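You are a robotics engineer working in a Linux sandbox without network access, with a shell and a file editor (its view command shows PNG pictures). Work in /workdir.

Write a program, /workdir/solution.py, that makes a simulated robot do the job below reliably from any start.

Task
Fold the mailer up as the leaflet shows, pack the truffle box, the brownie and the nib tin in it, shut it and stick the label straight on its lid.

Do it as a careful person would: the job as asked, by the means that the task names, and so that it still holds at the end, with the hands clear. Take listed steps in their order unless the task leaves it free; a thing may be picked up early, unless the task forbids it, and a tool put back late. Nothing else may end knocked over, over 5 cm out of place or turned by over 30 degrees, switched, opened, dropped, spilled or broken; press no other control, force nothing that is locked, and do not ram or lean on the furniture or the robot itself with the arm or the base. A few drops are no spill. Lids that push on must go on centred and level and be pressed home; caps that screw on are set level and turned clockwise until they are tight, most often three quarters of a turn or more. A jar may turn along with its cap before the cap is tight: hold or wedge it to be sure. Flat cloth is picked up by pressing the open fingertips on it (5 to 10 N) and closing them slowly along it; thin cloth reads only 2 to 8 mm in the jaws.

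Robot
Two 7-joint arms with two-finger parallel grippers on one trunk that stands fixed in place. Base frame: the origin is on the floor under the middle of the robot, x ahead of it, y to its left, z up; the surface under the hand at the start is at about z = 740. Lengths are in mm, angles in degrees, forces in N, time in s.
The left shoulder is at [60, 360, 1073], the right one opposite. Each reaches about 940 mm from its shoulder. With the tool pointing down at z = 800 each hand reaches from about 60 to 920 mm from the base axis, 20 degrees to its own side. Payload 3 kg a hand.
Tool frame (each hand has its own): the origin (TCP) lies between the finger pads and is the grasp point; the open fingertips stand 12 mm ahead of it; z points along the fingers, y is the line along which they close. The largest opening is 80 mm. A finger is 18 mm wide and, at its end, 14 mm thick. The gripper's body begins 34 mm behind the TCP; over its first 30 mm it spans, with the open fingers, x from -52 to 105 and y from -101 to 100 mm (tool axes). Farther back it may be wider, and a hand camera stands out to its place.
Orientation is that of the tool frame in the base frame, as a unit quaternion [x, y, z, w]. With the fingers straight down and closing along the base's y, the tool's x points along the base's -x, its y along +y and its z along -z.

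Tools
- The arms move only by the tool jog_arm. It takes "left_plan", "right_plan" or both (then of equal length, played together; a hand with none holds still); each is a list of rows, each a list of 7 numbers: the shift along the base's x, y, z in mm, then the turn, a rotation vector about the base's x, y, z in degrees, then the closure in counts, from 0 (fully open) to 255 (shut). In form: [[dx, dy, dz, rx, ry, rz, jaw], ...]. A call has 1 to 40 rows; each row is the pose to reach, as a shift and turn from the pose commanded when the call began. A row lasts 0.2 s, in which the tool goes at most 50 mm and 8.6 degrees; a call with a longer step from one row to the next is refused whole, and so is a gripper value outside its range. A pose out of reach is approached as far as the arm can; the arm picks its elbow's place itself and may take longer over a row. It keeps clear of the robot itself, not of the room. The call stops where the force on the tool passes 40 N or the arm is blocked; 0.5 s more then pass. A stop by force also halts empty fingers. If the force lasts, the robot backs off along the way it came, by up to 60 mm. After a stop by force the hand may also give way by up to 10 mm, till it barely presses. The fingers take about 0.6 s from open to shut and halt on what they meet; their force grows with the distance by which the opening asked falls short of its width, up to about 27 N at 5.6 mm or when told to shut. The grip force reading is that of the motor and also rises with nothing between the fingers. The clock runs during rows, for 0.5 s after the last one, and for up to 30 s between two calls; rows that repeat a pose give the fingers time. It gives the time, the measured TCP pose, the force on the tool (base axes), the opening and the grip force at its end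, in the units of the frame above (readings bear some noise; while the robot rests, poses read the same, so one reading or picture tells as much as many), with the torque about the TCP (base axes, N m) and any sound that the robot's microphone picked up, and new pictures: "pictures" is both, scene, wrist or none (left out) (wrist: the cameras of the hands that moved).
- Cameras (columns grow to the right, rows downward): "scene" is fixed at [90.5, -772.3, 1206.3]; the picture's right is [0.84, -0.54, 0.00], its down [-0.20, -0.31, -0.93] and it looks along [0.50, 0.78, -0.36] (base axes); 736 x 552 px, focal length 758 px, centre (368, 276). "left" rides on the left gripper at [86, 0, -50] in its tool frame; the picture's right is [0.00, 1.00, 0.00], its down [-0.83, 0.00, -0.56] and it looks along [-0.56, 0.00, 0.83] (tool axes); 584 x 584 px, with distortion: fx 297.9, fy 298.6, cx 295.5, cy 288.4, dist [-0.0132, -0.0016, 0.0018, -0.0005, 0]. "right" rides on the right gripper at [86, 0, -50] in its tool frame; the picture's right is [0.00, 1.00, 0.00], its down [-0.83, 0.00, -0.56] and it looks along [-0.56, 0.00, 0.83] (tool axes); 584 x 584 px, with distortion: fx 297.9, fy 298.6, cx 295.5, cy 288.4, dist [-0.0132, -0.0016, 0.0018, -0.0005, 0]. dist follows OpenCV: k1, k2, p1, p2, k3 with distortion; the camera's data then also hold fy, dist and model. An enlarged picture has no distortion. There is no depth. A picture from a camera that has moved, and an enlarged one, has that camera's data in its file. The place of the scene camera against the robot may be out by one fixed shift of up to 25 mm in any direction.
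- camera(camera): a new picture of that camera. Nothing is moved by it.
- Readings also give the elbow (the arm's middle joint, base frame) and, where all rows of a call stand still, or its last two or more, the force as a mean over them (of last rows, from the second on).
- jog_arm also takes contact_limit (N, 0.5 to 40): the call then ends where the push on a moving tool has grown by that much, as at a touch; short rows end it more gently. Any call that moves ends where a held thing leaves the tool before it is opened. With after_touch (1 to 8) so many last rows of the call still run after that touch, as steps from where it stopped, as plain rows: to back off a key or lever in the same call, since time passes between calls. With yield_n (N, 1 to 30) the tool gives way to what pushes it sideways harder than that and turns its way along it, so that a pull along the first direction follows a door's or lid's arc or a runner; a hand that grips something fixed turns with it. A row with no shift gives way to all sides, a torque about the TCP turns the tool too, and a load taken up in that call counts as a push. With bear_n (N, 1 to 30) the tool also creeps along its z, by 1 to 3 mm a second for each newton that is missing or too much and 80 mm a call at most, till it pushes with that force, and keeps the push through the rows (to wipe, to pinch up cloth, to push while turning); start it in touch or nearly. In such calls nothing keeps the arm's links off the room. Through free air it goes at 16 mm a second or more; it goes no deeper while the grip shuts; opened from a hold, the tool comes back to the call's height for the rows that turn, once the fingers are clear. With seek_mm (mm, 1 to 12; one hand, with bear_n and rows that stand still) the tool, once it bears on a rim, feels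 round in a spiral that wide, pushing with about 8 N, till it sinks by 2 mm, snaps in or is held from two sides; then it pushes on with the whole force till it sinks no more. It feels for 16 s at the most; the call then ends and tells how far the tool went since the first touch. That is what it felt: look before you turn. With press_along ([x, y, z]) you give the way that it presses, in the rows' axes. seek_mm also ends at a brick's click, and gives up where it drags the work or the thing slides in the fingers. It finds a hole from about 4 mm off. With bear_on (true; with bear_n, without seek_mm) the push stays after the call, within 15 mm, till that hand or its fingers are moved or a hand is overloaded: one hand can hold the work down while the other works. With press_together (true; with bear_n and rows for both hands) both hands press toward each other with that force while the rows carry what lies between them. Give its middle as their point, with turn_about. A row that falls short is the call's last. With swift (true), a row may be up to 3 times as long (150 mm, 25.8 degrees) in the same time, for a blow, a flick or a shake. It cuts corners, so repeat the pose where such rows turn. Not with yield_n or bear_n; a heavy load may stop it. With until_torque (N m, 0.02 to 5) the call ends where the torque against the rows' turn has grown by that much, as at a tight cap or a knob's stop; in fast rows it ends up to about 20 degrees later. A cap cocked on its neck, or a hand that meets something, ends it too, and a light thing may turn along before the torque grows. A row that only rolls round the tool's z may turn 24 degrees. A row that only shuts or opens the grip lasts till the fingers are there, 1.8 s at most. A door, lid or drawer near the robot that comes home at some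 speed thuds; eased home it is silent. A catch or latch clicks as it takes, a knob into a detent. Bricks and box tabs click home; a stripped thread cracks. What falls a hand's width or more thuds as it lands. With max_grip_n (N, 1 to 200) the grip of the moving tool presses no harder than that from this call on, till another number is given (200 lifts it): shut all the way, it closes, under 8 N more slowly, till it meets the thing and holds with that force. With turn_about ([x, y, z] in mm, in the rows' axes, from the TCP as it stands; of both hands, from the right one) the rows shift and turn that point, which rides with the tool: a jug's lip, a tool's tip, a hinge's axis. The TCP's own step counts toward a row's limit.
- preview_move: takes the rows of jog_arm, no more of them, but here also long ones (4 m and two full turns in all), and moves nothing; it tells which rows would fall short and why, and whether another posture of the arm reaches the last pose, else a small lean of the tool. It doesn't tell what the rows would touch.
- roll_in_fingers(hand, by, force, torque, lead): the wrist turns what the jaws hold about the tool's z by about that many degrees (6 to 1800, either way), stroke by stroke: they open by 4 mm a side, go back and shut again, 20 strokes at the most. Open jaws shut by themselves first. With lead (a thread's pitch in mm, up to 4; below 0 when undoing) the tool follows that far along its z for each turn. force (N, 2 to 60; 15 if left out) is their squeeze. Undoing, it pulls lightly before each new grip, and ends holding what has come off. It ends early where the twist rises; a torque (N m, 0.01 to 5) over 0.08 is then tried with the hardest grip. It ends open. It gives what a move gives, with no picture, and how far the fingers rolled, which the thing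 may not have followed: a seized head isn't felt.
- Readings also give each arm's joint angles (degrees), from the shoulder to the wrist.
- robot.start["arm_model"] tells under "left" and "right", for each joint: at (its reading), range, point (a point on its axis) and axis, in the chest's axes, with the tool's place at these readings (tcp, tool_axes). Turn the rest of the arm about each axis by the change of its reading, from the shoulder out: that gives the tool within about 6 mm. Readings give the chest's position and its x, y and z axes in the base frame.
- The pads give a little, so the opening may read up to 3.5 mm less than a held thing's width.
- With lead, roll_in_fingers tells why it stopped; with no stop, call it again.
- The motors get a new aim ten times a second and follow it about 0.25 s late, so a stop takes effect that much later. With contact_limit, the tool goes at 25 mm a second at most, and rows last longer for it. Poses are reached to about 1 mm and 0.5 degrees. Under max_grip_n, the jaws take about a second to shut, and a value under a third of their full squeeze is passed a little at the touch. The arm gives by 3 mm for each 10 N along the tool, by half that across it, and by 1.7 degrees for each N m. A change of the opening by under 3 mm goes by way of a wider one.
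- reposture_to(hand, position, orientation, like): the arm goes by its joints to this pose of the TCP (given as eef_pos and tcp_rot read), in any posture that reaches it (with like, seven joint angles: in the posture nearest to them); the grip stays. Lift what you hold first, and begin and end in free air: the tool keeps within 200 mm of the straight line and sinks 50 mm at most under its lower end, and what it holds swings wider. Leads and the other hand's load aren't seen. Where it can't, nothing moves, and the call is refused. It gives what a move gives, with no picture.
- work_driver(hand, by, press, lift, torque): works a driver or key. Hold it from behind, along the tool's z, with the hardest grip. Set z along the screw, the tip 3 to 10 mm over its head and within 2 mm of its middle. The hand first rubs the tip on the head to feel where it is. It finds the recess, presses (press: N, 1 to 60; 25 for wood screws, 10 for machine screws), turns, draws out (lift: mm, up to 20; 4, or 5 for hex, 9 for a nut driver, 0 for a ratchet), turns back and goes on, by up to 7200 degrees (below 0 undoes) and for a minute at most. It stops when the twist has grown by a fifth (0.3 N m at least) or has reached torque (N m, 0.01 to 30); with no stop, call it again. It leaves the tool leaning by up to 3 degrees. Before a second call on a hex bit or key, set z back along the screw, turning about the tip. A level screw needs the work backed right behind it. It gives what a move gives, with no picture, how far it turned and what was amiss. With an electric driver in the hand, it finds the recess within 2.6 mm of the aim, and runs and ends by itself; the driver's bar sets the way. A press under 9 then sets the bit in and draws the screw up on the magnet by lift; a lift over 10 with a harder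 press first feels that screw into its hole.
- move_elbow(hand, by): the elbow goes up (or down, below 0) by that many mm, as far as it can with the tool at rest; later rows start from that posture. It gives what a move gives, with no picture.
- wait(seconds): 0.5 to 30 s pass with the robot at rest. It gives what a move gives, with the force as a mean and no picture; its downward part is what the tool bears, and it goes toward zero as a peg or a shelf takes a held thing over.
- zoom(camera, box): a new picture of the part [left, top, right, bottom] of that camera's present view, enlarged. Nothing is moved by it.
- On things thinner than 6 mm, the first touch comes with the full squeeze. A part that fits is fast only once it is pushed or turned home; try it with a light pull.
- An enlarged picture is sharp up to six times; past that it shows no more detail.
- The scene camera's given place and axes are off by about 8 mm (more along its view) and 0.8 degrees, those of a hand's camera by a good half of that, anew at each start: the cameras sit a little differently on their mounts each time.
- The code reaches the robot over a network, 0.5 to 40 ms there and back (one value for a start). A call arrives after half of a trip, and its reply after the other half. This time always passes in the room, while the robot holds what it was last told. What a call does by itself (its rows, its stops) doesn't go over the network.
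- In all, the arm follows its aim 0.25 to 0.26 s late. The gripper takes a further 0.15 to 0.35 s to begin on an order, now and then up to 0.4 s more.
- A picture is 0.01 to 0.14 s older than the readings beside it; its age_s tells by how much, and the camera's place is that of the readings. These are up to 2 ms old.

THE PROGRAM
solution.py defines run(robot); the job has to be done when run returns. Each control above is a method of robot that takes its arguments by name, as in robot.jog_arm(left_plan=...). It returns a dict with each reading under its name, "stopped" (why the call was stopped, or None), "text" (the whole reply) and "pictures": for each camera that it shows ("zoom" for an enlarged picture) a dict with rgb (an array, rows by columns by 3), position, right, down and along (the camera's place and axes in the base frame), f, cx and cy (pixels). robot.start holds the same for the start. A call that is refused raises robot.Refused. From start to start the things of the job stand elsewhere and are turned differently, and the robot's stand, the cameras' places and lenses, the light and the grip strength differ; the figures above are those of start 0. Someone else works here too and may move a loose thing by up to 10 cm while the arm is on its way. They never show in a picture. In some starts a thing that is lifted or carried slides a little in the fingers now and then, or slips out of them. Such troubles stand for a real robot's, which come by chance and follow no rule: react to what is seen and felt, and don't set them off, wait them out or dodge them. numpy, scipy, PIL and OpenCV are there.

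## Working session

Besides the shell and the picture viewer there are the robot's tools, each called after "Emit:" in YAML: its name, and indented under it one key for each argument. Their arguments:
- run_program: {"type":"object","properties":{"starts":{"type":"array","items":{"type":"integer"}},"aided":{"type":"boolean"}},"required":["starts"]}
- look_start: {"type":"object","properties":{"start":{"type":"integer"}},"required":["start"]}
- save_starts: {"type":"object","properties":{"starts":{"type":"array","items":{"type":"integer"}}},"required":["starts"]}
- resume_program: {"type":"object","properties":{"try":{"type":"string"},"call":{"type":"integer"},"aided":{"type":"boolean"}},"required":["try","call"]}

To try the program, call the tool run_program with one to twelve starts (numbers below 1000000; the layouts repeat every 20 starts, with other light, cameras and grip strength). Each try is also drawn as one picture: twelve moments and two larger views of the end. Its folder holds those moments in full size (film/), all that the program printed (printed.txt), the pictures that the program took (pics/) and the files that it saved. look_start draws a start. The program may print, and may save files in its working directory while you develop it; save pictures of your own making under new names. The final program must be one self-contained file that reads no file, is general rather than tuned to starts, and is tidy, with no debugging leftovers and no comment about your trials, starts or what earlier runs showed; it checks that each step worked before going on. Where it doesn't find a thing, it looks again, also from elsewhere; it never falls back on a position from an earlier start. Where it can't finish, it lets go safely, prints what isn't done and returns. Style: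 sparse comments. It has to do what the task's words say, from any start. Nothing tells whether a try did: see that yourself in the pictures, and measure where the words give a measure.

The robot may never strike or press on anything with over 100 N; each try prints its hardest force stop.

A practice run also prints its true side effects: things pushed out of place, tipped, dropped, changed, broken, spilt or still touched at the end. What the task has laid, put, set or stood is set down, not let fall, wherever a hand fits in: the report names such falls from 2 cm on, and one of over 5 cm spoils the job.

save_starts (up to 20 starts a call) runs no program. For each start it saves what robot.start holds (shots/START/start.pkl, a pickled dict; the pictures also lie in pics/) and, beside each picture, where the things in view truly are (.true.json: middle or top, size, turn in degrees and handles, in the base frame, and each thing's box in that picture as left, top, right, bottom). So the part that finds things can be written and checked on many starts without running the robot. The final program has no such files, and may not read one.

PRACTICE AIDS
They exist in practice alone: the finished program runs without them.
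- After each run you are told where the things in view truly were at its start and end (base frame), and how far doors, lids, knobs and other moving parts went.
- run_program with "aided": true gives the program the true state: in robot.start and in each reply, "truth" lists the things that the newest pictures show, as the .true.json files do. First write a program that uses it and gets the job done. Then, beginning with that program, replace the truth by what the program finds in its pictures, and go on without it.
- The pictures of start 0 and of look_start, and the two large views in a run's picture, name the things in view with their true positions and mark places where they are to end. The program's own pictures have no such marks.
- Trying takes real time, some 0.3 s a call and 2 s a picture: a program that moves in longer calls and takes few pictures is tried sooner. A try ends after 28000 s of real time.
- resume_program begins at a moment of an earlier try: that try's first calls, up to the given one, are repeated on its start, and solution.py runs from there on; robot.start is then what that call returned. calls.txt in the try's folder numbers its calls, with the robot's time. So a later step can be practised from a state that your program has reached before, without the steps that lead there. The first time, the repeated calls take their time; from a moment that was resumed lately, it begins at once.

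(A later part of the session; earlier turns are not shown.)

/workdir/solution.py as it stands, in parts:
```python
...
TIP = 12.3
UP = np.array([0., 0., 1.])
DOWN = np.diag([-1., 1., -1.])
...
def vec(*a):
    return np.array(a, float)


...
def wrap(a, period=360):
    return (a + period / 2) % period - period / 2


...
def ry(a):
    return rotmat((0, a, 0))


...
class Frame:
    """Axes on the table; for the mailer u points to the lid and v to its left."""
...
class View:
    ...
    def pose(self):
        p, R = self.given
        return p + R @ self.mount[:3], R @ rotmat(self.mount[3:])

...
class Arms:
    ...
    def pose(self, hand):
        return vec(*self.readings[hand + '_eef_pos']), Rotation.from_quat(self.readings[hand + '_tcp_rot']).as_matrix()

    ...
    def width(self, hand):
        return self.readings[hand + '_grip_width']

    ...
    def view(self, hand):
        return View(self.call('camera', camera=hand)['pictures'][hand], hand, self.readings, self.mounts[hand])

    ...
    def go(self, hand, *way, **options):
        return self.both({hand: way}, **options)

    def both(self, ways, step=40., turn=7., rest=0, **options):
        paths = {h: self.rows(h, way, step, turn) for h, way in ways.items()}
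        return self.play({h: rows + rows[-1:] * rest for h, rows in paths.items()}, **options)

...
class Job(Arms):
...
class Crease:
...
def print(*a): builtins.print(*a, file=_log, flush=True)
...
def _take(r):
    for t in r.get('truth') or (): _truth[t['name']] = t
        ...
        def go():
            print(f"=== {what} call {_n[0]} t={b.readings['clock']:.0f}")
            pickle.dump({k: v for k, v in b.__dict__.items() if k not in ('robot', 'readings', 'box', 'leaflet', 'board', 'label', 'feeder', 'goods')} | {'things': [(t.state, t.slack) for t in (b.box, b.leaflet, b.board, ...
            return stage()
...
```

Emit:
run_program:
  starts: [149,145]
  aided: true

```text
start 149: the program ran to its end; ended at 117 s after 75 calls; force stops 0; side effects: post brownie broken; picture: runs/053_start149/film.png
truly, at the start (base frame, mm): mailer middle [471.0, 13.0, 742.0], turned -110.0 degrees; truffle box middle [433.0, 288.0, 770.0], turned 14.0 degrees; mailer inside top [475.0, 12.0, 743.0], turned -110.0 degrees; brownie middle [515.0, 308.0, 761.0], turned 17.0 degrees; nib tin middle [595.0, 327.0, 763.0], turned 104.0 degrees; label middle [517.0, -383.0, 815.0], turned -75.0 degrees; mailer right back ear middle [510.0, -129.0, 742.0], turned to -0.0 degrees (shut 90.0, open 0.0); mailer right outer wall middle [427.0, -108.0, 742.0], turned to -0.0 degrees (shut 90.0, open 0.0); mailer back wall middle [553.0, -17.0, 742.0], turned to -0.0 degrees (shut 90.0, open 0.0); small beech board middle [515.0, 308.0, 746.0], turned 104.0 degrees; mailer right wall top middle [415.0, -140.0, 742.0], turned to -0.0 degrees (shut 90.0, open 0.0); mailer right lid wing middle [596.0, -149.0, 742.0], turned to 0.0 degrees (shut 90.0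, open 0.0); mailer right inner wall middle [404.0, -171.0, 742.0], turned to -0.0 degrees (shut 90.0, open 0.0); mailer lid middle [633.0, -46.0, 742.0], turned to 0.0 degrees (shut 90.0, open 0.0); mailer right front ear middle [349.0, -70.0, 741.0], turned to 0.0 degrees (shut 90.0, open 0.0); mailer front wall middle [390.0, 43.0, 741.0], turned to 0.0 degrees (shut 90.0, open 0.0)
truly, at the end (base frame, mm): mailer middle [471.0, 13.0, 742.0], turned -110.0 degrees; truffle box middle [433.0, 288.0, 770.0], turned 14.0 degrees; mailer inside top [475.0, 12.0, 743.0], turned -110.0 degrees; brownie middle [516.0, 310.0, 761.0], turned 17.0 degrees; nib tin middle [595.0, 327.0, 763.0], turned 104.0 degrees; label middle [517.0, -383.0, 815.0], turned -75.0 degrees; small beech board middle [515.0, 308.0, 746.0], turned 104.0 degrees; mailer left inner wall middle [538.0, 197.0, 742.0], turned to -0.0 degrees (shut 90.0, open 0.0); mailer left wall top middle [527.0, 166.0, 742.0], turned to -0.0 degrees (shut 90.0, open 0.0); mailer left front ear middle [432.0, 155.0, 742.0], turned to 0.0 degrees (shut 90.0, open 0.0); mailer left outer wall middle [515.0, 134.0, 742.0], turned to 0.0 degrees (shut 90.0, open 0.0); mailer left back ear middle [593.0, 96.0, 742.0], turned to -0.0 degrees (shut 90.0, open 0.0); mailer right back ear middle [510.0, -129.0, 742.0], turned to -0.0 degrees (shut 90.0, open 0.0); mailer right outer wall middle [427.0, -108.0, 742.0], turned to -0.0 degrees (shut 90.0, open 0.0); mailer back wall middle [553.0, -17.0, 742.0], turned to -0.0 degrees (shut 90.0, open 0.0); mailer right wall top middle [415.0, -140.0, 742.0], turned to -0.0 degrees (shut 90.0, open 0.0)
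truly, parts that move: mailer right back ear turns from 90 (shut) to 0 (open) degrees: -0 at the start, -0 to -0 on the way, -0 at the end; mailer right outer wall turns from 90 (shut) to 0 (open) degrees: -0 at the start, -0 to -0 on the way, -0 at the end; mailer back wall turns from 90 (shut) to 0 (open) degrees: -0 at the start, -0 to -0 on the way, -0 at the end; mailer right wall top turns from 90 (shut) to 0 (open) degrees: -0 at the start, -0 to -0 on the way, -0 at the end; mailer right lid wing turns from 90 (shut) to 0 (open) degrees: 0 at the start, 0 to 0 on the way, 0 at the end; mailer right inner wall turns from 90 (shut) to 0 (open) degrees: -0 at the start, -0 to -0 on the way, -0 at the end; mailer lid turns from 90 (shut) to 0 (open) degrees: 0 at the start, 0 to 0 on the way, 0 at the end; mailer right front ear turns from 90 (shut) to 0 (open) degrees: 0 at the start, 0 to 0 on the way, 0 at the end

start 145: the program ran to its end; ended at 117 s after 75 calls; force stops 0; side effects: post brownie broken; picture: runs/053_start145/film.png
truly, at the start (base frame, mm): mailer middle [419.0, -48.0, 741.0], turned -77.0 degrees; truffle box middle [597.0, 241.0, 770.0], turned 164.0 degrees; mailer inside top [422.0, -47.0, 743.0], turned -77.0 degrees; brownie middle [515.0, 264.0, 761.0], turned 167.0 degrees; nib tin middle [436.0, 287.0, 763.0], turned -106.0 degrees; label middle [540.0, -391.0, 815.0], turned -95.0 degrees; small beech board middle [515.0, 264.0, 746.0], turned -106.0 degrees; mailer right lid wing middle [612.0, -115.0, 741.0], turned to 0.0 degrees (shut 90.0, open 0.0); mailer right back ear middle [529.0, -145.0, 741.0], turned to 0.0 degrees (shut 90.0, open 0.0); mailer leaflet middle [845.0, -105.0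, 873.0], turned -108.0 degrees; mailer left lid wing middle [562.0, 98.0, 741.0], turned to 0.0 degrees (shut 90.0, open 0.0); mailer left back ear middle [475.0, 88.0, 741.0], turned to 0.0 degrees (shut 90.0, open 0.0); mailer lid middle [587.0, -9.0, 741.0], turned to -0.0 degrees (shut 90.0, open 0.0); mailer right wall top middle [456.0, -207.0, 741.0], turned to 0.0 degrees (shut 90.0, open 0.0); mailer right outer wall middle [448.0, -174.0, 741.0], turned to -0.0 degrees (shut 90.0, open 0.0); mailer left inner wall middle [374.0, 143.0, 741.0], turned to 0.0 degrees (shut 90.0, open 0.0)
truly, at the end (base frame, mm): mailer middle [419.0, -48.0, 741.0], turned -77.0 degrees; truffle box middle [597.0, 241.0, 770.0], turned 164.0 degrees; mailer inside top [422.0, -47.0, 743.0], turned -77.0 degrees; brownie middle [514.0, 261.0, 761.0], turned 167.0 degrees; nib tin middle [436.0, 287.0, 763.0], turned -106.0 degrees; label middle [540.0, -391.0, 815.0], turned -95.0 degrees; small beech board middle [515.0, 264.0, 746.0], turned -106.0 degrees; mailer left lid wing middle [562.0, 98.0, 741.0], turned to 0.0 degrees (shut 90.0, open 0.0); mailer left back ear middle [475.0, 88.0, 741.0], turned to 0.0 degrees (shut 90.0, open 0.0); mailer left inner wall middle [374.0, 143.0, 741.0], turned to 0.0 degrees (shut 90.0, open 0.0); mailer left wall top middle [382.0, 110.0, 741.0], turned to 0.0 degrees (shut 90.0, open 0.0); mailer left outer wall middle [389.0, 78.0, 741.0], turned to -0.0 degrees (shut 90.0, open 0.0); mailer lid middle [587.0, -9.0, 741.0], turned to -0.0 degrees (shut 90.0, open 0.0); mailer back wall middle [503.0, -28.0, 741.0], turned to -0.0 degrees (shut 90.0, open 0.0); mailer tuck flap middle [666.0, 10.0, 741.0], turned to -0.0 degrees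 (shut 90.0, open 0.0); mailer left front ear middle [308.0, 49.0, 741.0], turned to -0.0 degrees (shut 90.0, open 0.0)
truly, parts that move: mailer right lid wing turns from 90 (shut) to 0 (open) degrees: 0 at the start, 0 to 0 on the way, 0 at the end; mailer right back ear turns from 90 (shut) to 0 (open) degrees: 0 at the start, 0 to 0 on the way, 0 at the end; mailer left lid wing turns from 90 (shut) to 0 (open) degrees: 0 at the start, 0 to 0 on the way, 0 at the end; mailer left back ear turns from 90 (shut) to 0 (open) degrees: 0 at the start, 0 to 0 on the way, 0 at the end; mailer lid turns from 90 (shut) to 0 (open) degrees: -0 at the start, -0 to -0 on the way, -0 at the end; mailer right wall top turns from 90 (shut) to 0 (open) degrees: 0 at the start, 0 to 0 on the way, 0 at the end; mailer right outer wall turns from 90 (shut) to 0 (open) degrees: -0 at the start, -0 to -0 on the way, -0 at the end; mailer left inner wall turns from 90 (shut) to 0 (open) degrees: 0 at the start, 0 to 0 on the way, 0 at the end
```

```bash
cd /workdir; for d in runs/053_*; do echo $d; grep -E "^##|^empty" $d/log.txt | cut -c1-230; done
```

```text
runs/053_start145
empty [(40, '40.1/0.1'), (28.5, '28.9/0.0'), (24, '23.9/0.0'), (40, '39.8/0.1')] ['0.0/0.2'] 60.1/0.0
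## 28.5 6 30.6/2.9 28.3/0.2! 31.6/0.0 28.6/1.7 28.6/1.0 up 29.3/1.7 13.0 29.4/2.5 13.0 0 29.2/1.5 [34.0, 78.0, 18.0] {}
## 27 6 27.7/1.9 27.6/1.9 27.6/2.3 27.6/2.2 27.6/1.7 up 27.6/1.8 13.0 27.6/1.6 13.0 0 27.6/1.8 [34.0, 78.0, 18.0] {}
## 25 6 26.3/4.6 26.2/3.3 26.2/3.2 26.2/3.0 26.2/2.9 up 26.2/3.1 14.0 26.2/3.3 13.0 0 26.2/3.1 [34.0, 78.0, 18.0] {}
## 0 5 25.5/2.5 25.6/3.6 25.6/3.5 25.6/3.5 25.6/3.6 up 25.6/4.6 9.0 25.6/3.7 9.0 2 25.7/4.7 [34.0, 78.0, 18.0] {}
## 0 6.5 26.4/4.0 25.3/5.1 25.3/4.8 25.3/4.9 25.3/5.2 up 25.3/5.3 14.0 25.3/5.0 14.0 0 25.3/4.5 [34.0, 78.0, 18.0] {}
## 0 7.8 26.6/3.4 24.9/6.3 24.8/5.8 24.8/6.5 24.8/6.0 up 24.8/6.1 14.0 24.8/6.2 14.0 0 24.8/6.4 [34.0, 78.0, 18.0] {}
runs/053_start149
empty [(40, '40.1/0.1'), (28.5, '29.4/0.0'), (24, '24.0/0.1'), (40, '39.6/0.1')] ['0.0/29.9'] 60.0/0.1
## 28.5 6 28.7/4.8 31.8/0.2! 28.5/0.0 28.7/0.8 29.0/1.3 up 28.9/2.2 15.0 28.9/2.2 15.0 0 28.9/2.7 [34.0, 78.0, 18.0] {}
## 27 6 26.8/1.7! 26.8/1.5 26.9/2.5 26.9/3.2 26.7/2.0 up 26.6/2.0 14.0 26.6/1.3 14.0 0 26.7/2.1 [34.0, 78.0, 18.0] {}
## 25 6 23.6/5.9! 25.4/3.2 25.4/3.1 25.4/3.2 25.4/2.3 up 25.4/3.6 15.0 25.4/2.7 15.0 0 25.4/2.6 [34.0, 78.0, 18.0] {}
## 0 5 24.6/6.9 23.9/5.1 23.9/4.9 23.9/5.5 23.9/4.8 up 23.9/5.2 16.0 23.9/5.1 16.0 0 23.9/4.5 [34.0, 78.0, 18.0] {}
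## 0 6.5 25.2/3.5 24.3/6.1 24.3/6.2 24.3/5.7 24.3/6.0 up 24.3/5.5 16.0 24.3/6.2 16.0 1 24.3/5.7 [34.0, 78.0, 18.0] {}
## 0 7.8 24.8/4.6 23.4/7.3 23.5/7.1 23.5/7.0 23.5/7.3 up 23.5/6.8 13.0 23.5/6.6 14.0 0 23.6/6.5 [34.0, 78.0, 18.0] {}
```

```bash
cd /workdir; cat > dev/x_grip.py <<'E'

def run(robot):
    b = Job(robot); _take(robot.start); h = 'left'
    b.both({'left': [(vec(560, 320, 1050), ry(30) @ DOWN)]}, rest=1); b.view(h)
    def st(): return f"{b.width(h):.1f}/{b.readings['left_grip_force']:.1f}"
    G = 7.5 if abs(_truth['brownie']['centre'][0] - 594) < 5 else 5.5
    for name, g, w, tip in [('brownie', G, 34, 6)] * 3 + [('truffle box', 12, 40, 22)] * 2:
        m = _truth[name]; F = Frame(*m['centre'][:2], wrap(m['yaw'] + 110, 180) - 20); p = F(-5, 0, 12 + tip + TIP)
        b.go(h, (F(-5, 0, 85), F.R @ DOWN, w + 22), (p, None, None, 12), rest=1); b.go(h, (None, None, w + 5), rest=1)
        b.go(h, (None, None, 0), rest=7, max_grip_n=g); out = [st()]
        def rel(): m = _truth[name]; return (b.pose(h)[1].T @ (vec(*m['centre']) - b.pose(h)[0])).round(), round(m['tilt'])
        out += [rel()]
        b.go(h, (p + 16 * UP, None, None, 8), rest=1); out += [st(), rel()]
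        for _ in range(2):
            b.go(h, (F(50, 0, 28 + tip + TIP),), (F(-60, 0, 28 + tip + TIP),), (p + 16 * UP,), step=25); out += [st(), rel()]
        b.go(h, (p,), step=5); b.go(h, (None, None, w + 7), rest=3); out += [st()]; b.go(h, (F(-5, 0, 85),))
        print('##', name, g, *out)
E
./mk; cat dev/x_grip.py >> solution.py
```

```text
(no output)
```

Emit:
run_program:
  starts: [149,153]
  aided: true

```text
start 149: the program ran to its end; ended at 95 s after 47 calls; force stops 0; side effects: none; picture: runs/054_start149/film.png
truly, at the start (base frame, mm): mailer middle [471.0, 13.0, 742.0], turned -110.0 degrees; truffle box middle [433.0, 288.0, 770.0], turned 14.0 degrees; mailer inside top [475.0, 12.0, 743.0], turned -110.0 degrees; brownie middle [515.0, 308.0, 761.0], turned 17.0 degrees; nib tin middle [595.0, 327.0, 763.0], turned 104.0 degrees; label middle [517.0, -383.0, 815.0], turned -75.0 degrees; mailer right back ear middle [510.0, -129.0, 742.0], turned to -0.0 degrees (shut 90.0, open 0.0); mailer right outer wall middle [427.0, -108.0, 742.0], turned to -0.0 degrees (shut 90.0, open 0.0); mailer back wall middle [553.0, -17.0, 742.0], turned to -0.0 degrees (shut 90.0, open 0.0); small beech board middle [515.0, 308.0, 746.0], turned 104.0 degrees; mailer right wall top middle [415.0, -140.0, 742.0], turned to -0.0 degrees (shut 90.0, open 0.0); mailer right lid wing middle [596.0, -149.0, 742.0], turned to 0.0 degrees (shut 90.0, open 0.0); mailer right inner wall middle [404.0, -171.0, 742.0], turned to -0.0 degrees (shut 90.0, open 0.0); mailer lid middle [633.0, -46.0, 742.0], turned to 0.0 degrees (shut 90.0, open 0.0); mailer right front ear middle [349.0, -70.0, 741.0], turned to 0.0 degrees (shut 90.0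, open 0.0); mailer front wall middle [390.0, 43.0, 741.0], turned to 0.0 degrees (shut 90.0, open 0.0)
truly, at the end (base frame, mm): mailer middle [471.0, 13.0, 742.0], turned -110.0 degrees; truffle box middle [433.0, 288.0, 770.0], turned 14.0 degrees; mailer inside top [475.0, 12.0, 743.0], turned -110.0 degrees; brownie middle [514.0, 307.0, 761.0], turned 17.0 degrees; nib tin middle [595.0, 327.0, 763.0], turned 104.0 degrees; label middle [517.0, -383.0, 815.0], turned -75.0 degrees; small beech board middle [515.0, 308.0, 746.0], turned 104.0 degrees; mailer left front ear middle [432.0, 155.0, 742.0], turned to 0.0 degrees (shut 90.0, open 0.0); mailer left inner wall middle [538.0, 197.0, 742.0], turned to -0.0 degrees (shut 90.0, open 0.0); mailer left wall top middle [527.0, 166.0, 742.0], turned to -0.0 degrees (shut 90.0, open 0.0); mailer left outer wall middle [515.0, 134.0, 742.0], turned to 0.0 degrees (shut 90.0, open 0.0); mailer left back ear middle [593.0, 96.0, 742.0], turned to -0.0 degrees (shut 90.0, open 0.0); mailer front wall middle [390.0, 43.0, 742.0], turned to 0.0 degrees (shut 90.0, open 0.0); mailer right back ear middle [510.0, -129.0, 742.0], turned to -0.0 degrees (shut 90.0, open 0.0); mailer right outer wall middle [427.0, -108.0, 742.0], turned to -0.0 degrees (shut 90.0, open 0.0); mailer back wall middle [553.0, -17.0, 742.0], turned to -0.1 degrees (shut 90.0, open 0.0)
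truly, parts that move: mailer right back ear turns from 90 (shut) to 0 (open) degrees: -0 at the start, -0 to -0 on the way, -0 at the end; mailer right outer wall turns from 90 (shut) to 0 (open) degrees: -0 at the start, -0 to -0 on the way, -0 at the end; mailer back wall turns from 90 (shut) to 0 (open) degrees: -0 at the start, -0.1 to -0 on the way, -0.1 at the end; mailer right wall top turns from 90 (shut) to 0 (open) degrees: -0 at the start, -0 to -0 on the way, -0 at the end; mailer right lid wing turns from 90 (shut) to 0 (open) degrees: 0 at the start, 0 to 0 on the way, 0 at the end; mailer right inner wall turns from 90 (shut) to 0 (open) degrees: -0 at the start, -0 to -0 on the way, -0 at the end; mailer lid turns from 90 (shut) to 0 (open) degrees: 0 at the start, 0 to 0 on the way, 0 at the end; mailer right front ear turns from 90 (shut) to 0 (open) degrees: 0 at the start, 0 to 0 on the way, 0 at the end

start 153: the program crashed; ended at 35 s after 19 calls; force stops 1, the hardest at 40 N; side effects: post brownie is still touched; picture: runs/054_start153/film.png
truly, at the start (base frame, mm): mailer middle [512.0, 5.0, 741.0], turned 143.0 degrees; truffle box middle [579.0, 247.0, 770.0], turned 79.0 degrees; mailer inside top [510.0, 2.0, 743.0], turned 143.0 degrees; brownie middle [594.0, 330.0, 761.0], turned 82.0 degrees; nib tin middle [609.0, 411.0, 763.0], turned 169.0 degrees; label middle [525.0, -390.0, 815.0], turned -75.0 degrees; small beech board middle [594.0, 330.0, 746.0], turned 169.0 degrees; mailer back wall middle [460.0, -64.0, 741.0], turned to -0.0 degrees (shut 90.0, open 0.0); mailer lid middle [409.0, -133.0, 741.0], turned to -0.0 degrees (shut 90.0, open 0.0); mailer left back ear middle [557.0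, -135.0, 741.0], turned to 0.0 degrees (shut 90.0, open 0.0); mailer left lid wing middle [497.0, -199.0, 741.0], turned to 0.0 degrees (shut 90.0, open 0.0); mailer left outer wall middle [616.0, -72.0, 741.0], turned to -0.0 degrees (shut 90.0, open 0.0); mailer right back ear middle [365.0, 8.0, 741.0], turned to 0.0 degrees (shut 90.0, open 0.0); mailer right lid wing middle [321.0, -68.0, 741.0], turned to 0.0 degrees (shut 90.0, open 0.0); mailer left wall top middle [643.0, -92.0, 741.0], turned to 0.0 degrees (shut 90.0, open 0.0); mailer tuck flap middle [360.0, -199.0, 741.0], turned to -0.0 degrees (shut 90.0, open 0.0)
truly, at the end (base frame, mm): mailer middle [512.0, 5.0, 741.0], turned 143.0 degrees; truffle box middle [579.0, 247.0, 770.0], turned 79.0 degrees; mailer inside top [510.0, 2.0, 743.0], turned 143.0 degrees; brownie middle [635.0, 324.0, 759.0], turned 82.0 degrees; nib tin middle [609.0, 411.0, 763.0], turned 169.0 degrees; label middle [525.0, -390.0, 815.0], turned -75.0 degrees; small beech board middle [594.0, 330.0, 746.0], turned 169.0 degrees; mailer right front ear middle [467.0, 146.0, 741.0], turned to -0.0 degrees (shut 90.0, open 0.0); mailer front wall middle [564.0, 75.0, 741.0], turned to 0.0 degrees (shut 90.0, open 0.0); mailer back wall middle [460.0, -64.0, 741.0], turned to -0.0 degrees (shut 90.0, open 0.0); mailer lid middle [409.0, -133.0, 741.0], turned to -0.0 degrees (shut 90.0, open 0.0); mailer left back ear middle [557.0, -135.0, 741.0], turned to 0.0 degrees (shut 90.0, open 0.0); mailer left lid wing middle [497.0, -199.0, 741.0], turned to 0.0 degrees (shut 90.0, open 0.0); mailer left outer wall middle [616.0, -72.0, 741.0], turned to -0.0 degrees (shut 90.0, open 0.0); mailer right back ear middle [365.0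, 8.0, 741.0], turned to 0.0 degrees (shut 90.0, open 0.0); mailer right outer wall middle [408.0, 82.0, 741.0], turned to -0.0 degrees (shut 90.0, open 0.0)
truly, parts that move: mailer back wall turns from 90 (shut) to 0 (open) degrees: -0 at the start, -0 to -0 on the way, -0 at the end; mailer lid turns from 90 (shut) to 0 (open) degrees: -0 at the start, -0 to -0 on the way, -0 at the end; mailer left back ear turns from 90 (shut) to 0 (open) degrees: 0 at the start, 0 to 0 on the way, 0 at the end; mailer left lid wing turns from 90 (shut) to 0 (open) degrees: 0 at the start, 0 to 0 on the way, 0 at the end; mailer left outer wall turns from 90 (shut) to 0 (open) degrees: -0 at the start, -0 to -0 on the way, -0 at the end; mailer right back ear turns from 90 (shut) to 0 (open) degrees: 0 at the start, 0 to 0 on the way, 0 at the end; mailer right lid wing turns from 90 (shut) to 0 (open) degrees: 0 at the start, 0 to 0 on the way, 0 at the end; mailer left wall top turns from 90 (shut) to 0 (open) degrees: 0 at the start, 0 to 0 on the way, 0 at the end
Traceback (most recent call last):
  File "solution.py", line 1770, in run
    b.go(h, (p,), step=5); b.go(h, (None, None, w + 7), rest=3); out += [st()]; b.go(h, (F(-5, 0, 85),))
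    ~~~~^^^^^^^^^^^^^^^^^
  File "solution.py", line 527, in go
    return self.both({hand: way}, **options)
           ~~~~~~~~~^^^^^^^^^^^^^^^^^^^^^^^^
  File "solution.py", line 531, in both
    return self.play({h: rows + rows[-1:] * rest for h, rows in paths.items()}, **options)
           ~~~~~~~~~^^^^^^^^^^^^^^^^^^^^^^^^^^^^^^^^^^^^^^^^^^^^^^^^^^^^^^^^^^^^^^^^^^^^^^
  File "solution.py", line 566, in play
    raise Failed(stop)
<run_path>.Failed: stopped in row 4 (left hand): the force on the tool passed its limit at 40 N (the readings are from after the stop); the commanded pose is now the measured one
```

```bash
cd /workdir; for d in runs/054_*; do echo $d; grep -E "^##|heard|STOP" $d/log.txt | sed 's/array//g; s/  */ /g' | cut -c1-230; done
```

```text
runs/054_start149
## brownie 5.5 27.4/6.6 (([-4., -1., 10.]), 0) 27.4/6.4 (([-4., -0., 9.]), 0) 27.4/6.6 (([-4., -0., 9.]), 0) 27.4/6.2 (([-4., -0., 10.]), 0) 41.7/0.1
## brownie 5.5 29.2/3.5 (([-5., -0., 9.]), 0) 29.2/3.4 (([-5., 0., 8.]), 0) 29.2/4.2 (([-5., 0., 9.]), 0) 29.2/3.7 (([-5., -1., 8.]), 0) 41.2/0.1
## brownie 5.5 25.4/7.3 (([-5., 0., 10.]), 1) 25.4/7.5 (([-5., -0., 10.]), 1) 25.4/8.2 (([-4., -0., 9.]), 0) 25.4/7.9 (([-5., 0., 10.]), 0) 41.5/0.1
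## truffle box 12 39.4/10.9 (([-5., -0., 16.]), 0) 39.4/11.0 (([-6., 0., 16.]), 0) 39.4/11.2 (([-5., -0., 15.]), 0) 39.4/11.2 (([-6., 0., 15.]), 0) 47.6/0.1
## truffle box 12 39.7/10.7 (([-5., -0., 17.]), 0) 39.7/10.9 (([-5., -0., 17.]), 0) 39.7/11.8 (([-4., 0., 16.]), 0) 39.7/11.7 (([-5., 0., 16.]), 0) 47.5/0.2
runs/054_start153
## brownie 7.5 27.0/6.8 (([-5., -0., 10.]), 0) 27.0/7.0 (([-6., 0., 10.]), 0) 27.0/7.3 (([-6., 0., 10.]), 0) 27.0/7.3 (([-5., -0., 10.]), 0) 40.8/0.1
[17] run+13 l w=14.9 brown[635 324 761 172 0] !!STOP stopped in row 9 (left hand): the held thing left the tool; the commanded pose is now the measured one [562. 335. 787.] [0. 24. 2. 136. -3. 20. -3.]
[19] run+14 lF=[-2 -1 4] !!STOP stopped in row 4 (left hand): the force on the tool passed its limit at 40 N (the readings are from after the [590. 330. 780.] [0. 28. 2. 130. -3. 22. -3.]
```

```bash
cd /workdir; wc -l src/*; cat mk; cat src/a_base.py; cat src/c_arms.py
```

```text
   76 src/a_base.py
  351 src/b_vision.py
  227 src/c_arms.py
  177 src/d_room.py
  460 src/e_fold.py
  300 src/f_pack.py
   72 src/g_main.py
   17 src/t1.py
   15 src/t2.py
   11 src/t3.py
   12 src/t4.py
   88 src/z_debug.py
 1806 total
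#!/bin/bash
# ./mk final | ./mk 'dict(stop=2)' [state.pkl ...]
cd /workdir/src; cat a_base.py b_vision.py c_arms.py d_room.py e_fold.py f_pack.py g_main.py > ../solution.py
[ "$1" = final ] && exit
cat z_debug.py >> ../solution.py; echo "OPT = ${1:-dict()}" >> ../solution.py; shift
python3 - "$@" >> ../solution.py <<'P'
import sys,base64
print('import base64\nRESUME = [pickle.loads(base64.b64decode(s)) for s in', [base64.b64encode(open('/workdir/'+f,'rb').read()) for f in sys.argv[1:]], ']')
P
"""Folds the mailer, packs the three goods, shuts it and sticks the label on its lid."""
import copy
import re
from contextlib import contextmanager

import cv2
import numpy as np
from scipy.spatial.transform import Rotation

TABLE = 740.0
TIP = 12.3
UP = np.array([0., 0., 1.])
DOWN = np.diag([-1., 1., -1.])
SIDE = {'left': 1, 'right': -1}
OTHER = {'left': 'right', 'right': 'left'}


class Failed(Exception):
    """A step did not work."""


def vec(*a):
    return np.array(a, float)


def sin(a):
    return np.sin(np.radians(a))


def cos(a):
    return np.cos(np.radians(a))


def wrap(a, period=360):
    return (a + period / 2) % period - period / 2


def rotmat(v):
    return cv2.Rodrigues(np.radians(vec(*v)))[0]


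def rotvec(R):
    return np.degrees(Rotation.from_matrix(R).as_rotvec())


def rx(a):
    return rotmat((a, 0, 0))


def ry(a):
    return rotmat((0, a, 0))


def rz(a):
    return rotmat((0, 0, a))


def rectangle(u0, u1, v0, v1):
    return [(u0, v0), (u1, v0), (u1, v1), (u0, v1)]


def block(x, y, z, n=4):
    return np.stack(np.meshgrid(*(np.linspace(*span, n) for span in (x, y, z))), -1).reshape(-1, 3)


class Frame:
    """Axes on the table; for the mailer u points to the lid and v to its left."""

    def __init__(self, x, y, yaw):
        self.origin, self.yaw, self.R = vec(x, y, TABLE), yaw, rz(yaw)

    def __call__(self, u, v, z):
        return self.origin + self.R @ vec(u, v, z)

    def local(self, p):
        return (p - self.origin) @ self.R


# ---------------------------------------------------------------- moving

SHOULDER = {h: vec(60, 360 * s, 1073) for h, s in SIDE.items()}
FOLDED, STRETCHED = 290, 680


def split(R, hand):
    """A tool's lean (a rotation vector) and its roll, the roll within that wrist's range."""
    axis = np.cross(-UP, R[:, 2])
    size = np.linalg.norm(axis)
    lean = axis / max(size, 1e-9) * np.degrees(np.arctan2(size, -R[2, 2]))
    Q, s = rotmat(lean).T @ R @ DOWN, SIDE[hand]
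    return np.r_[lean, s * (wrap(s * np.degrees(np.arctan2(Q[1, 0], Q[0, 0])) + 65) - 65)]


def join(angles):
    return rotmat(angles[:3]) @ rz(angles[3]) @ DOWN


def sideways(hand, lean, camera_out=False):
    """Jaws closing along the box's depth, the hand leaning to its own side."""
    s = SIDE[hand]
    return rx(-lean * s) @ rz((-90 if camera_out else 90) * s) @ DOWN


def stretch(hand, p, axis):
    """How far the wrist is from the shoulder with the tool at p pointing along axis, the elbow up."""
    wrist = p - 207 * axis - SHOULDER[hand]
    forearm = 325 * UP - wrist
    forearm -= (forearm * axis).sum(-1, keepdims=True) * axis
    return np.linalg.norm(wrist + 88 * forearm / np.linalg.norm(forearm, axis=-1, keepdims=True), axis=-1)


def at_ease(hand, p, R):
    """The pose, moved ahead as far as is needed to keep the arm from folding up."""
    while stretch(hand, p, R[:, 2]) < FOLDED:
        p = p + vec(5, 0, 0)
    return p, R


def tip_at(p, R):
    return p - TIP * R[:, 2]


def tip_corners(R, width=0.):
    return np.array([R @ vec(x, y * (width / 2 + 14), TIP) for x in (-8.8, 8.8) for y in (-1, 1)])


def over_table(p, R, width, gap):
    return vec(p[0], p[1], TABLE + gap - tip_corners(R, width)[:, 2].min())


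class Arms:
    """Turns ways of (position, orientation, opening, step) into rows; None keeps a value."""

    def __init__(self, robot):
        self.robot, self.readings = robot, robot.start
        self.aim = {h: self.pose(h) for h in SIDE}
        self.opening = {h: 80. for h in SIDE}
        self.trust = {h: 1 for h in SIDE}
        self.mounts = {h: np.zeros(6) for h in SIDE}
        self.pressing, self.load, self.clicks = {}, {}, 0

    def pose(self, hand):
        return vec(*self.readings[hand + '_eef_pos']), Rotation.from_quat(self.readings[hand + '_tcp_rot']).as_matrix()

    def force(self, hand):
        return vec(*self.readings[hand + '_contact_force'])

    def width(self, hand):
        return self.readings[hand + '_grip_width']

    def sync(self, hand):
        self.aim[hand] = self.pose(hand)[0], self.aim[hand][1]

    def call(self, name, **arguments):
        reply = getattr(self.robot, name)(**arguments)
        if 'left_eef_pos' in reply:
            self.readings = reply
        self.clicks += sum(line.count('click') for line in reply['text'].split('\n') if 'heard' in line)
        return reply

    def view(self, hand):
        return View(self.call('camera', camera=hand)['pictures'][hand], hand, self.readings, self.mounts[hand])

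    def rows(self, hand, way, step=40., turn=7.):
        (p0, R0), w0, out = self.aim[hand], self.opening[hand], []
        for point in way:
            p, R, w, pace = (old if new is None else new for new, old in zip((*point, None, None, None), (p0, R0, w0, step)))
            begin = split(R0, hand)
            change = split(R, hand) - begin
            n = max(1, int(np.ceil(max(np.linalg.norm(p - p0) / pace, np.linalg.norm(change) * 1.15 / turn) - 1e-6)))
            out += [(p0 + (p - p0) * k / n, join(begin + change * k / n), w) for k in range(1, n + 1)]
            p0, R0, w0 = p, R, w
        return out

    def go(self, hand, *way, **options):
        return self.both({hand: way}, **options)

    def both(self, ways, step=40., turn=7., rest=0, **options):
        paths = {h: self.rows(h, way, step, turn) for h, way in ways.items()}
        return self.play({h: rows + rows[-1:] * rest for h, rows in paths.items()}, **options)

    def play(self, paths, retries=2, **options):
        """Gives False where a pressing or touching move was stopped; any other stop is a failure."""
        n = max(map(len, paths.values()))
        paths = {h: rows + rows[-1:] * (n - len(rows)) for h, rows in paths.items()}
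        feeling = 'bear_n' in options or 'contact_limit' in options
        for first in range(0, n, 40):
            plans = {}
            for h, rows in paths.items():
                p0, R0 = self.aim[h]
                self.pressing.pop(h, None)
                plans[h + '_plan'] = [[*map(float, p - p0), *map(float, rotvec(R @ R0.T)), round(255 * (1 - w / 80))]
                                      for p, R, w in rows[first:first + 40]]
            stop = self.call('jog_arm', **plans, **options)['stopped']
            for h, rows in paths.items():
                p, R, self.opening[h] = rows[min(first + 39, n - 1)]
                if stop:
                    self.aim[h], self.trust[h] = self.pose(h), 1
                else:
                    self.arrive(h, p, R, 'bear_n' in options)
            self.check_loads()
            if not stop:
                continue
            holder = next((h for h in self.pressing if f'({h} hand)' in stop), None)
            for h in self.pressing:
                self.arrive(h, None, self.aim[h][1], True)
            if retries and (holder and not feeling or not re.search('force|blocked|contact|touch', stop)):
                if holder:
                    self.press(holder, *self.pressing[holder])
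                row = re.search(r'row (\d+)', stop)
                k = min(first + (int(row[1]) - 1 if row else 0), n - 1)
                return self.play({h: self.rows(h, [rows[k]]) + rows[k + 1:] for h, rows in paths.items()}, retries - 1, **options)
            if feeling and 'blocked' not in stop:
                return False
            raise Failed(stop)
        for h in paths:
            if not feeling and self.slouching(h):
                self.call('move_elbow', hand=h, by=120)
        return True

    def take(self, hand, name, least):
        """From now on the hand should hold this, and so be open by the least width or more."""
        if self.width(hand) < least:
            raise Failed(f'the {name} was missed')
        self.load[hand] = name, least, self.aim[hand]

    def check_loads(self):
        for hand, (name, least, _) in list(self.load.items()):
            if self.width(hand) < least:
                del self.load[hand]
                raise Failed(f'the {name} slipped out of the fingers')

    def slouching(self, hand):
        """Whether the elbow hangs out towards the room, or in towards the trunk."""
        (p, R), elbow = self.pose(hand), vec(*self.readings[hand + '_elbow'])
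        outward = SIDE[hand] * np.cross(UP, p - 207 * R[:, 2] - SHOULDER[hand])
        inward = (SHOULDER[hand] - elbow) @ outward / np.linalg.norm(outward)
        return SIDE[hand] * elbow[1] > (460 if hand == 'left' else 560) or inward > 70 and p[2] > TABLE + 80

    def arrive(self, hand, p, R, borne):
        """Keeps track of the pose that the robot holds as its aim, from which the next rows count."""
        (q, Q), force = self.pose(hand), self.force(hand)
        if borne:
            self.aim[hand], self.trust[hand] = (q - .42 * force[2] * (force[2] > 2) * UP, R), 0
            return
        self.aim[hand], gap = (p, R), np.linalg.norm(q - p)
        pinching = self.opening[hand] < 2 and 1 < self.width(hand) < 12
        if gap > 9 or np.linalg.norm(rotvec(Q @ R.T)) > 5:
            if np.linalg.norm(force) < 4:
                self.aim[hand], self.trust[hand] = (q, Q), 1
            if gap > 25:
                raise Failed(f'the {hand} hand fell short')
        elif np.linalg.norm(force) < 2.5 and self.trust[hand] < 4 and q[2] > TABLE + 50 and not pinching:
            self.trust[hand] += 1
            self.aim[hand] = p + (q - p) / self.trust[hand], R

    def shift(self, hand, by, width=None, **options):
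        return self.go(hand, (self.aim[hand][0] + by, None, width), **options)

    def skim(self, hand, p, R, width):
        """Comes down to a pose whose fingertips are just off the table."""
        self.go(hand, (p + 30 * UP, R, width), (p + 2.5 * UP, None, None, 15))
        for _ in range(3):
            error = p[2] - self.pose(hand)[0][2]
            if self.force(hand)[2] > 2.5:
                return self.shift(hand, (.3 + .3 * self.force(hand)[2]) * UP)
            if abs(error) > .3:
                self.shift(hand, error * UP, rest=1)

    def bear(self, hand, force, rows, along=-UP, **options):
        return self.go(hand, (None,), rest=rows - 1, bear_n=force, press_along=list(map(float, along)), **options)

    def feel(self, hand, along, reach):
        """Creeps on until something is met; gives whether that happened within reach."""
        start = self.pose(hand)[0]
        for rows in (6, 3, 3, 3, 3, 3):
            if not self.bear(hand, 5, rows, along) or (self.pose(hand)[0] - start) @ along > reach:
                return False
            if self.force(hand) @ along < -3.3:
                return True
        return False

    def press(self, hand, force, along=-UP):
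        lowest = self.pose(hand)[0][2] - 13
        for _ in range(3):
            self.bear(hand, 4.5, 5)
            if self.pose(hand)[0][2] < lowest:
                raise Failed(f'the {hand} hand finds nothing to press on')
            if (force < 14 or self.bear(hand, 11, 2, along)) and self.bear(hand, force, 4, along):
                break
        self.pressing[hand] = force, along

    def hold_down(self, hand, p, R, width=80., pull=0.):
        """Pins the card to the table, pulling a little against the push that is to come."""
        q = over_table(p, R, width, 3)
        self.go(hand, (q + 40 * UP, R, width), (q + 4 * UP, None, None, 20))
        self.press(hand, 19.5 + 2 * np.linalg.norm(pull), pull - UP)

    def holding(self, hand):
        return hand in self.pressing and self.force(hand)[2] > 12

    def let_go(self, hand, up=50):
        self.go(hand, (self.pose(hand)[0] + up * UP,), step=25, rest=1)
```

```bash
cd /workdir; cat src/d_room.py
```

```text
# ---------------------------------------------------------------- the table and what is on it

STATIONS = [(600, 260, 22), (420, 320, 34), (590, 170, 42), (520, 430, 42)]
HAND_POINTS = np.vstack([*(block((-x, x), (y - 25, y + 25), z, 3) for y in (-75, -25, 25, 75)
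                           for x, z in ((20, (-60, -36)), (31, (-100, -64)))),
                         *HAND_BODY[1:], block((-45, 45), (-45, 45), (-230, -125)), *finger_blocks(40)])


def thinned(points):
    points = points[points[:, 2] < 230]
    return points[np.unique(np.int32(points // 12), axis=0, return_index=True)[1]]


def within(M, thing):
    return bool(np.all(np.abs(M.local(thing.frame.origin)[:2]) < (56, 92)))


class Job(Arms):
    def __init__(self, robot):
        super().__init__(robot)
        self.box, self.leaflet = make_mailer(), make_leaflet()
        self.board = make_block('board', brown, 260, 140, 12)
        self.label = make_block('label', white, 80, 56, .5, 74.5)
        self.feeder = make_block('feeder', dark, 118, 120, 75)
        self.goods = [make_block('brownie', yellow, 78, 34, 18, 12), make_block('truffle box', pink, 76, 40, 36, 12),
                      make_block('nib tin', green, 45, 45, 22, 12)]
        self.edge, self.done = None, set()

    def views_from(self, place):
        self.both({h: [(*place(h, s), 80)] for h, s in SIDE.items()}, rest=1)
        return [self.view(h) for h in SIDE]

    def station(self, x, y, pitch):
        return self.views_from(lambda h, s: (vec(x, y * s, 1070), ry(pitch) @ DOWN))

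    def find(self, thing, views, *hidden, period=180, share=.4):
        """Searches the whole table, with more pictures from elsewhere if need be."""
        for place in [None, *STATIONS]:
            views = views + self.station(*place) if place else views
            clear = [v.without(*hidden) for v in views]
            if thing.search(clear, period) > .6 and thing.fit(clear)[0] > share:
                return
        raise Failed(f'the {thing.name} was not found')

    def look(self, *hands, views=(), slack=6., rough=False):
        """Brings the mailer's place and hinge angles up to date; gives its frame."""
        box = self.box
        views = [view.without(self.board) for view in [*views, *map(self.view, hands)]]
        before, score = box.state.copy(), box.scorer(views)
        loose = {k: box.slack[i] for k, i in box.index.items() if k in box.hinges and box.slack[i] >= 10}
        for reach in (24 * rough, 120):
            box.state, box.slack[:3] = before.copy(), (slack, slack, slack / 2.5) if not reach else (12, 12, 5)
            if reach > 24:
                box.scan(score, x=steps(reach, 20), y=steps(reach, 20), yaw=steps(24, 12))
            if reach:
                box.scan(score, x=steps(24, 8), y=steps(24, 8), yaw=steps(8, 4))
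            for k, width in [*loose.items()] * 2:
                box.scan(score, **{k: before[box.index[k]] - box[k] + steps(2.5 * width, 4)})
            share, size = box.fit(views)
            if share > .45 and size > 40:
                box.slack = np.minimum(box.slack, np.maximum(box.doubt, 3))
                return box.frame
        box.state = before
        raise Failed('the mailer is not seen as expected')

    def look_again(self, *hands):
        """Makes sure that the mailer was not moved while a hand was on its way to it."""
        before = self.box.state[:3].copy()
        M = self.look(*hands, slack=4)
        if np.abs(self.box.state[:3] - before).max() > 11:
            raise Failed('the mailer has been moved')
        return M

    def unpacked(self):
        return [t for t in self.goods if not within(self.box.frame, t)]

    def room(self, goods=True):
        """A function that gives how far points are, sideways, from anything that reaches up to them."""
        cell, levels = 4., vec(0, 16, 40, 54, 81, 120, 170, 230)
        sheet = self.leaflet.solids()[0]
        things = [self.board, self.feeder, *self.unpacked() * goods]
        maps = []
        for level in levels:
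            taken = np.zeros((300, 400), np.uint8)
            for solid in [sheet[sheet[:, 2] > TABLE + level - 20], *(t.solids()[0] for t in things)]:
                if solid[:, 2].max() > TABLE + level - 4:
                    cv2.fillConvexPoly(taken, cv2.convexHull(np.int32(solid[:, 1::-1] / cell + (200.5, .5))), 1)
            maps.append(cell * (cv2.distanceTransform(1 - taken, cv2.DIST_L2, 5) - cv2.distanceTransform(taken, cv2.DIST_L2, 5)))
        maps = np.array(maps)

        def gaps(points, poses):
            c, s = cos(poses[:, 2:]), sin(poses[:, 2:])
            x, y = poses[:, :1] + c * points[:, 0] - s * points[:, 1], poses[:, 1:2] + s * points[:, 0] + c * points[:, 1]
            level = np.maximum(np.searchsorted(levels, points[:, 2], 'right') - 1, 0)
            return maps[level, np.clip(np.int32(x / cell + .5), 0, 299), np.clip(np.int32(y / cell + 200.5), 0, 399)].min(1)
        return gaps

    def footprint(self):
        state = self.box.state.copy()
        state[:3] = 0
        return thinned(np.vstack(self.box.solids(state)) - TABLE * UP)

    def best_place(self, tools, favourite, shun=()):
        """Where these poses (hand, place, orientation) have room and are in reach; shun keeps points off spots."""
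        poses = np.stack(np.meshgrid(np.arange(self.edge + 72, 640, 12), steps(240, 12), steps(30, 5)), -1).reshape(-1, 3)
        c, s, gaps, here = cos(poses[:, 2]), sin(poses[:, 2]), self.room(not shun), self.box.state[:3]

        def turned(u, v, z):
            return np.c_[c * u - s * v, s * u + c * v, np.full_like(c, z)]

        def lack(value, least, scale):
            return (np.maximum(least - value, 0) / scale) ** 2

        origins = np.c_[poses[:, :2], np.full_like(c, TABLE)]
        cost = (((poses - favourite) / (45, 90, 8)) ** 2).sum(1) + lack(poses[:, 0], self.edge + 72 + 85 * np.abs(s), 3)
        reach = np.array([stretch(hand, origins + turned(*p), turned(*R[:, 2])) for hand, p, R in tools])
        cost += lack(reach.min(0), FOLDED, 7) + lack(STRETCHED, reach.max(0), 7)
        for u, v, spot, least in shun:
            cost += lack(np.linalg.norm((origins + turned(u, v, 0))[:, :2] - spot, axis=1), least, 8)
        card, hands = self.footprint(), thinned(np.vstack([HAND_POINTS @ R.T + vec(*p) for _, p, R in tools]))
        best = np.inf, None
        for batch in np.array_split(np.argsort(cost), len(poses) // 100):
            if cost[batch[0]] > best[0]:
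                break
            total = cost[batch] + lack(gaps(hands, poses[batch]), 24, 3) + lack(gaps(card, poses[batch]), 16, 2)
            for k in (.25, .5, .75) if self.box['back'] > 45 else ():
                total += lack(gaps(card, here + k * (poses[batch] - here)), 5, 3)
            best = min(best, (total.min(), batch[total.argmin()]))
        return Frame(*poses[best[1]])


def survey(b):
    box = b.box
    for _ in range(3):
        views = b.station(470, 170, 52)
        b.find(box, views, period=360, share=0)
        C = box.frame(50, 0, 0)
        views += b.station(min(C[0] + 130, 600), 340, 29)
        views += b.views_from(lambda h, s: (C + vec(-20, 190 * s, 230), rz(-70 * s) @ ry(10) @ DOWN))
        views += b.views_from(lambda h, s: (C + vec(0, 190 * s, 200), rz(-10 * s) @ sideways(h, 55)))
        box.search(views)
        for mount in b.mounts.values():
            mount[:] = 0
        if box.fit(views, (14, 12, 8, 6, 4, 3, 3, 2, 2), b.mounts)[0] > .75:
            break
    else:
        raise Failed('the flat mailer was not found')
    b.edge = table_edge([v.without(box) for v in views], np.vstack(box.solids())[:, 0].min())
    for thing in [*b.goods, b.board]:
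        b.find(thing, views, box, share=.15)
    find_leaflet(b, views)
    b.find(b.label, views, b.leaflet)
    place_feeder(b, views)


def find_leaflet(b, views):
    leaflet = b.leaflet
    for place in [None, *STATIONS]:
        views = views + b.station(*place) if place else views
        clear = [v.without(b.box, b.board) for v in views]
        leaflet.state[:3] = b.edge + 490, 0, 0
        score = leaflet.scorer(clear, 8)
        leaflet.scan(score, x=steps(120, 30), y=steps(250, 50), yaw=steps(20, 10))
        leaflet.scan(score, x=steps(24, 8), y=steps(45, 15), yaw=steps(8, 4))
        if leaflet.fit(clear, (20, 12, 8, 5, 3, 3))[0] > .4:
            return
    raise Failed('the leaflet was not found')


def place_feeder(b, views):
    """The feeder lies under the label's trailing end; the label's u is turned to point that way."""
    L = b.label.frame
    options = [vec(*L(43 * s, 0, 0)[:2], wrap(L.yaw + 90 - 90 * s), 0, 0) for s in (1, -1)]
    b.feeder.state = max(options, key=b.feeder.scorer([v.without(b.label) for v in views]))
    b.label.state[2] = b.feeder['yaw']
```

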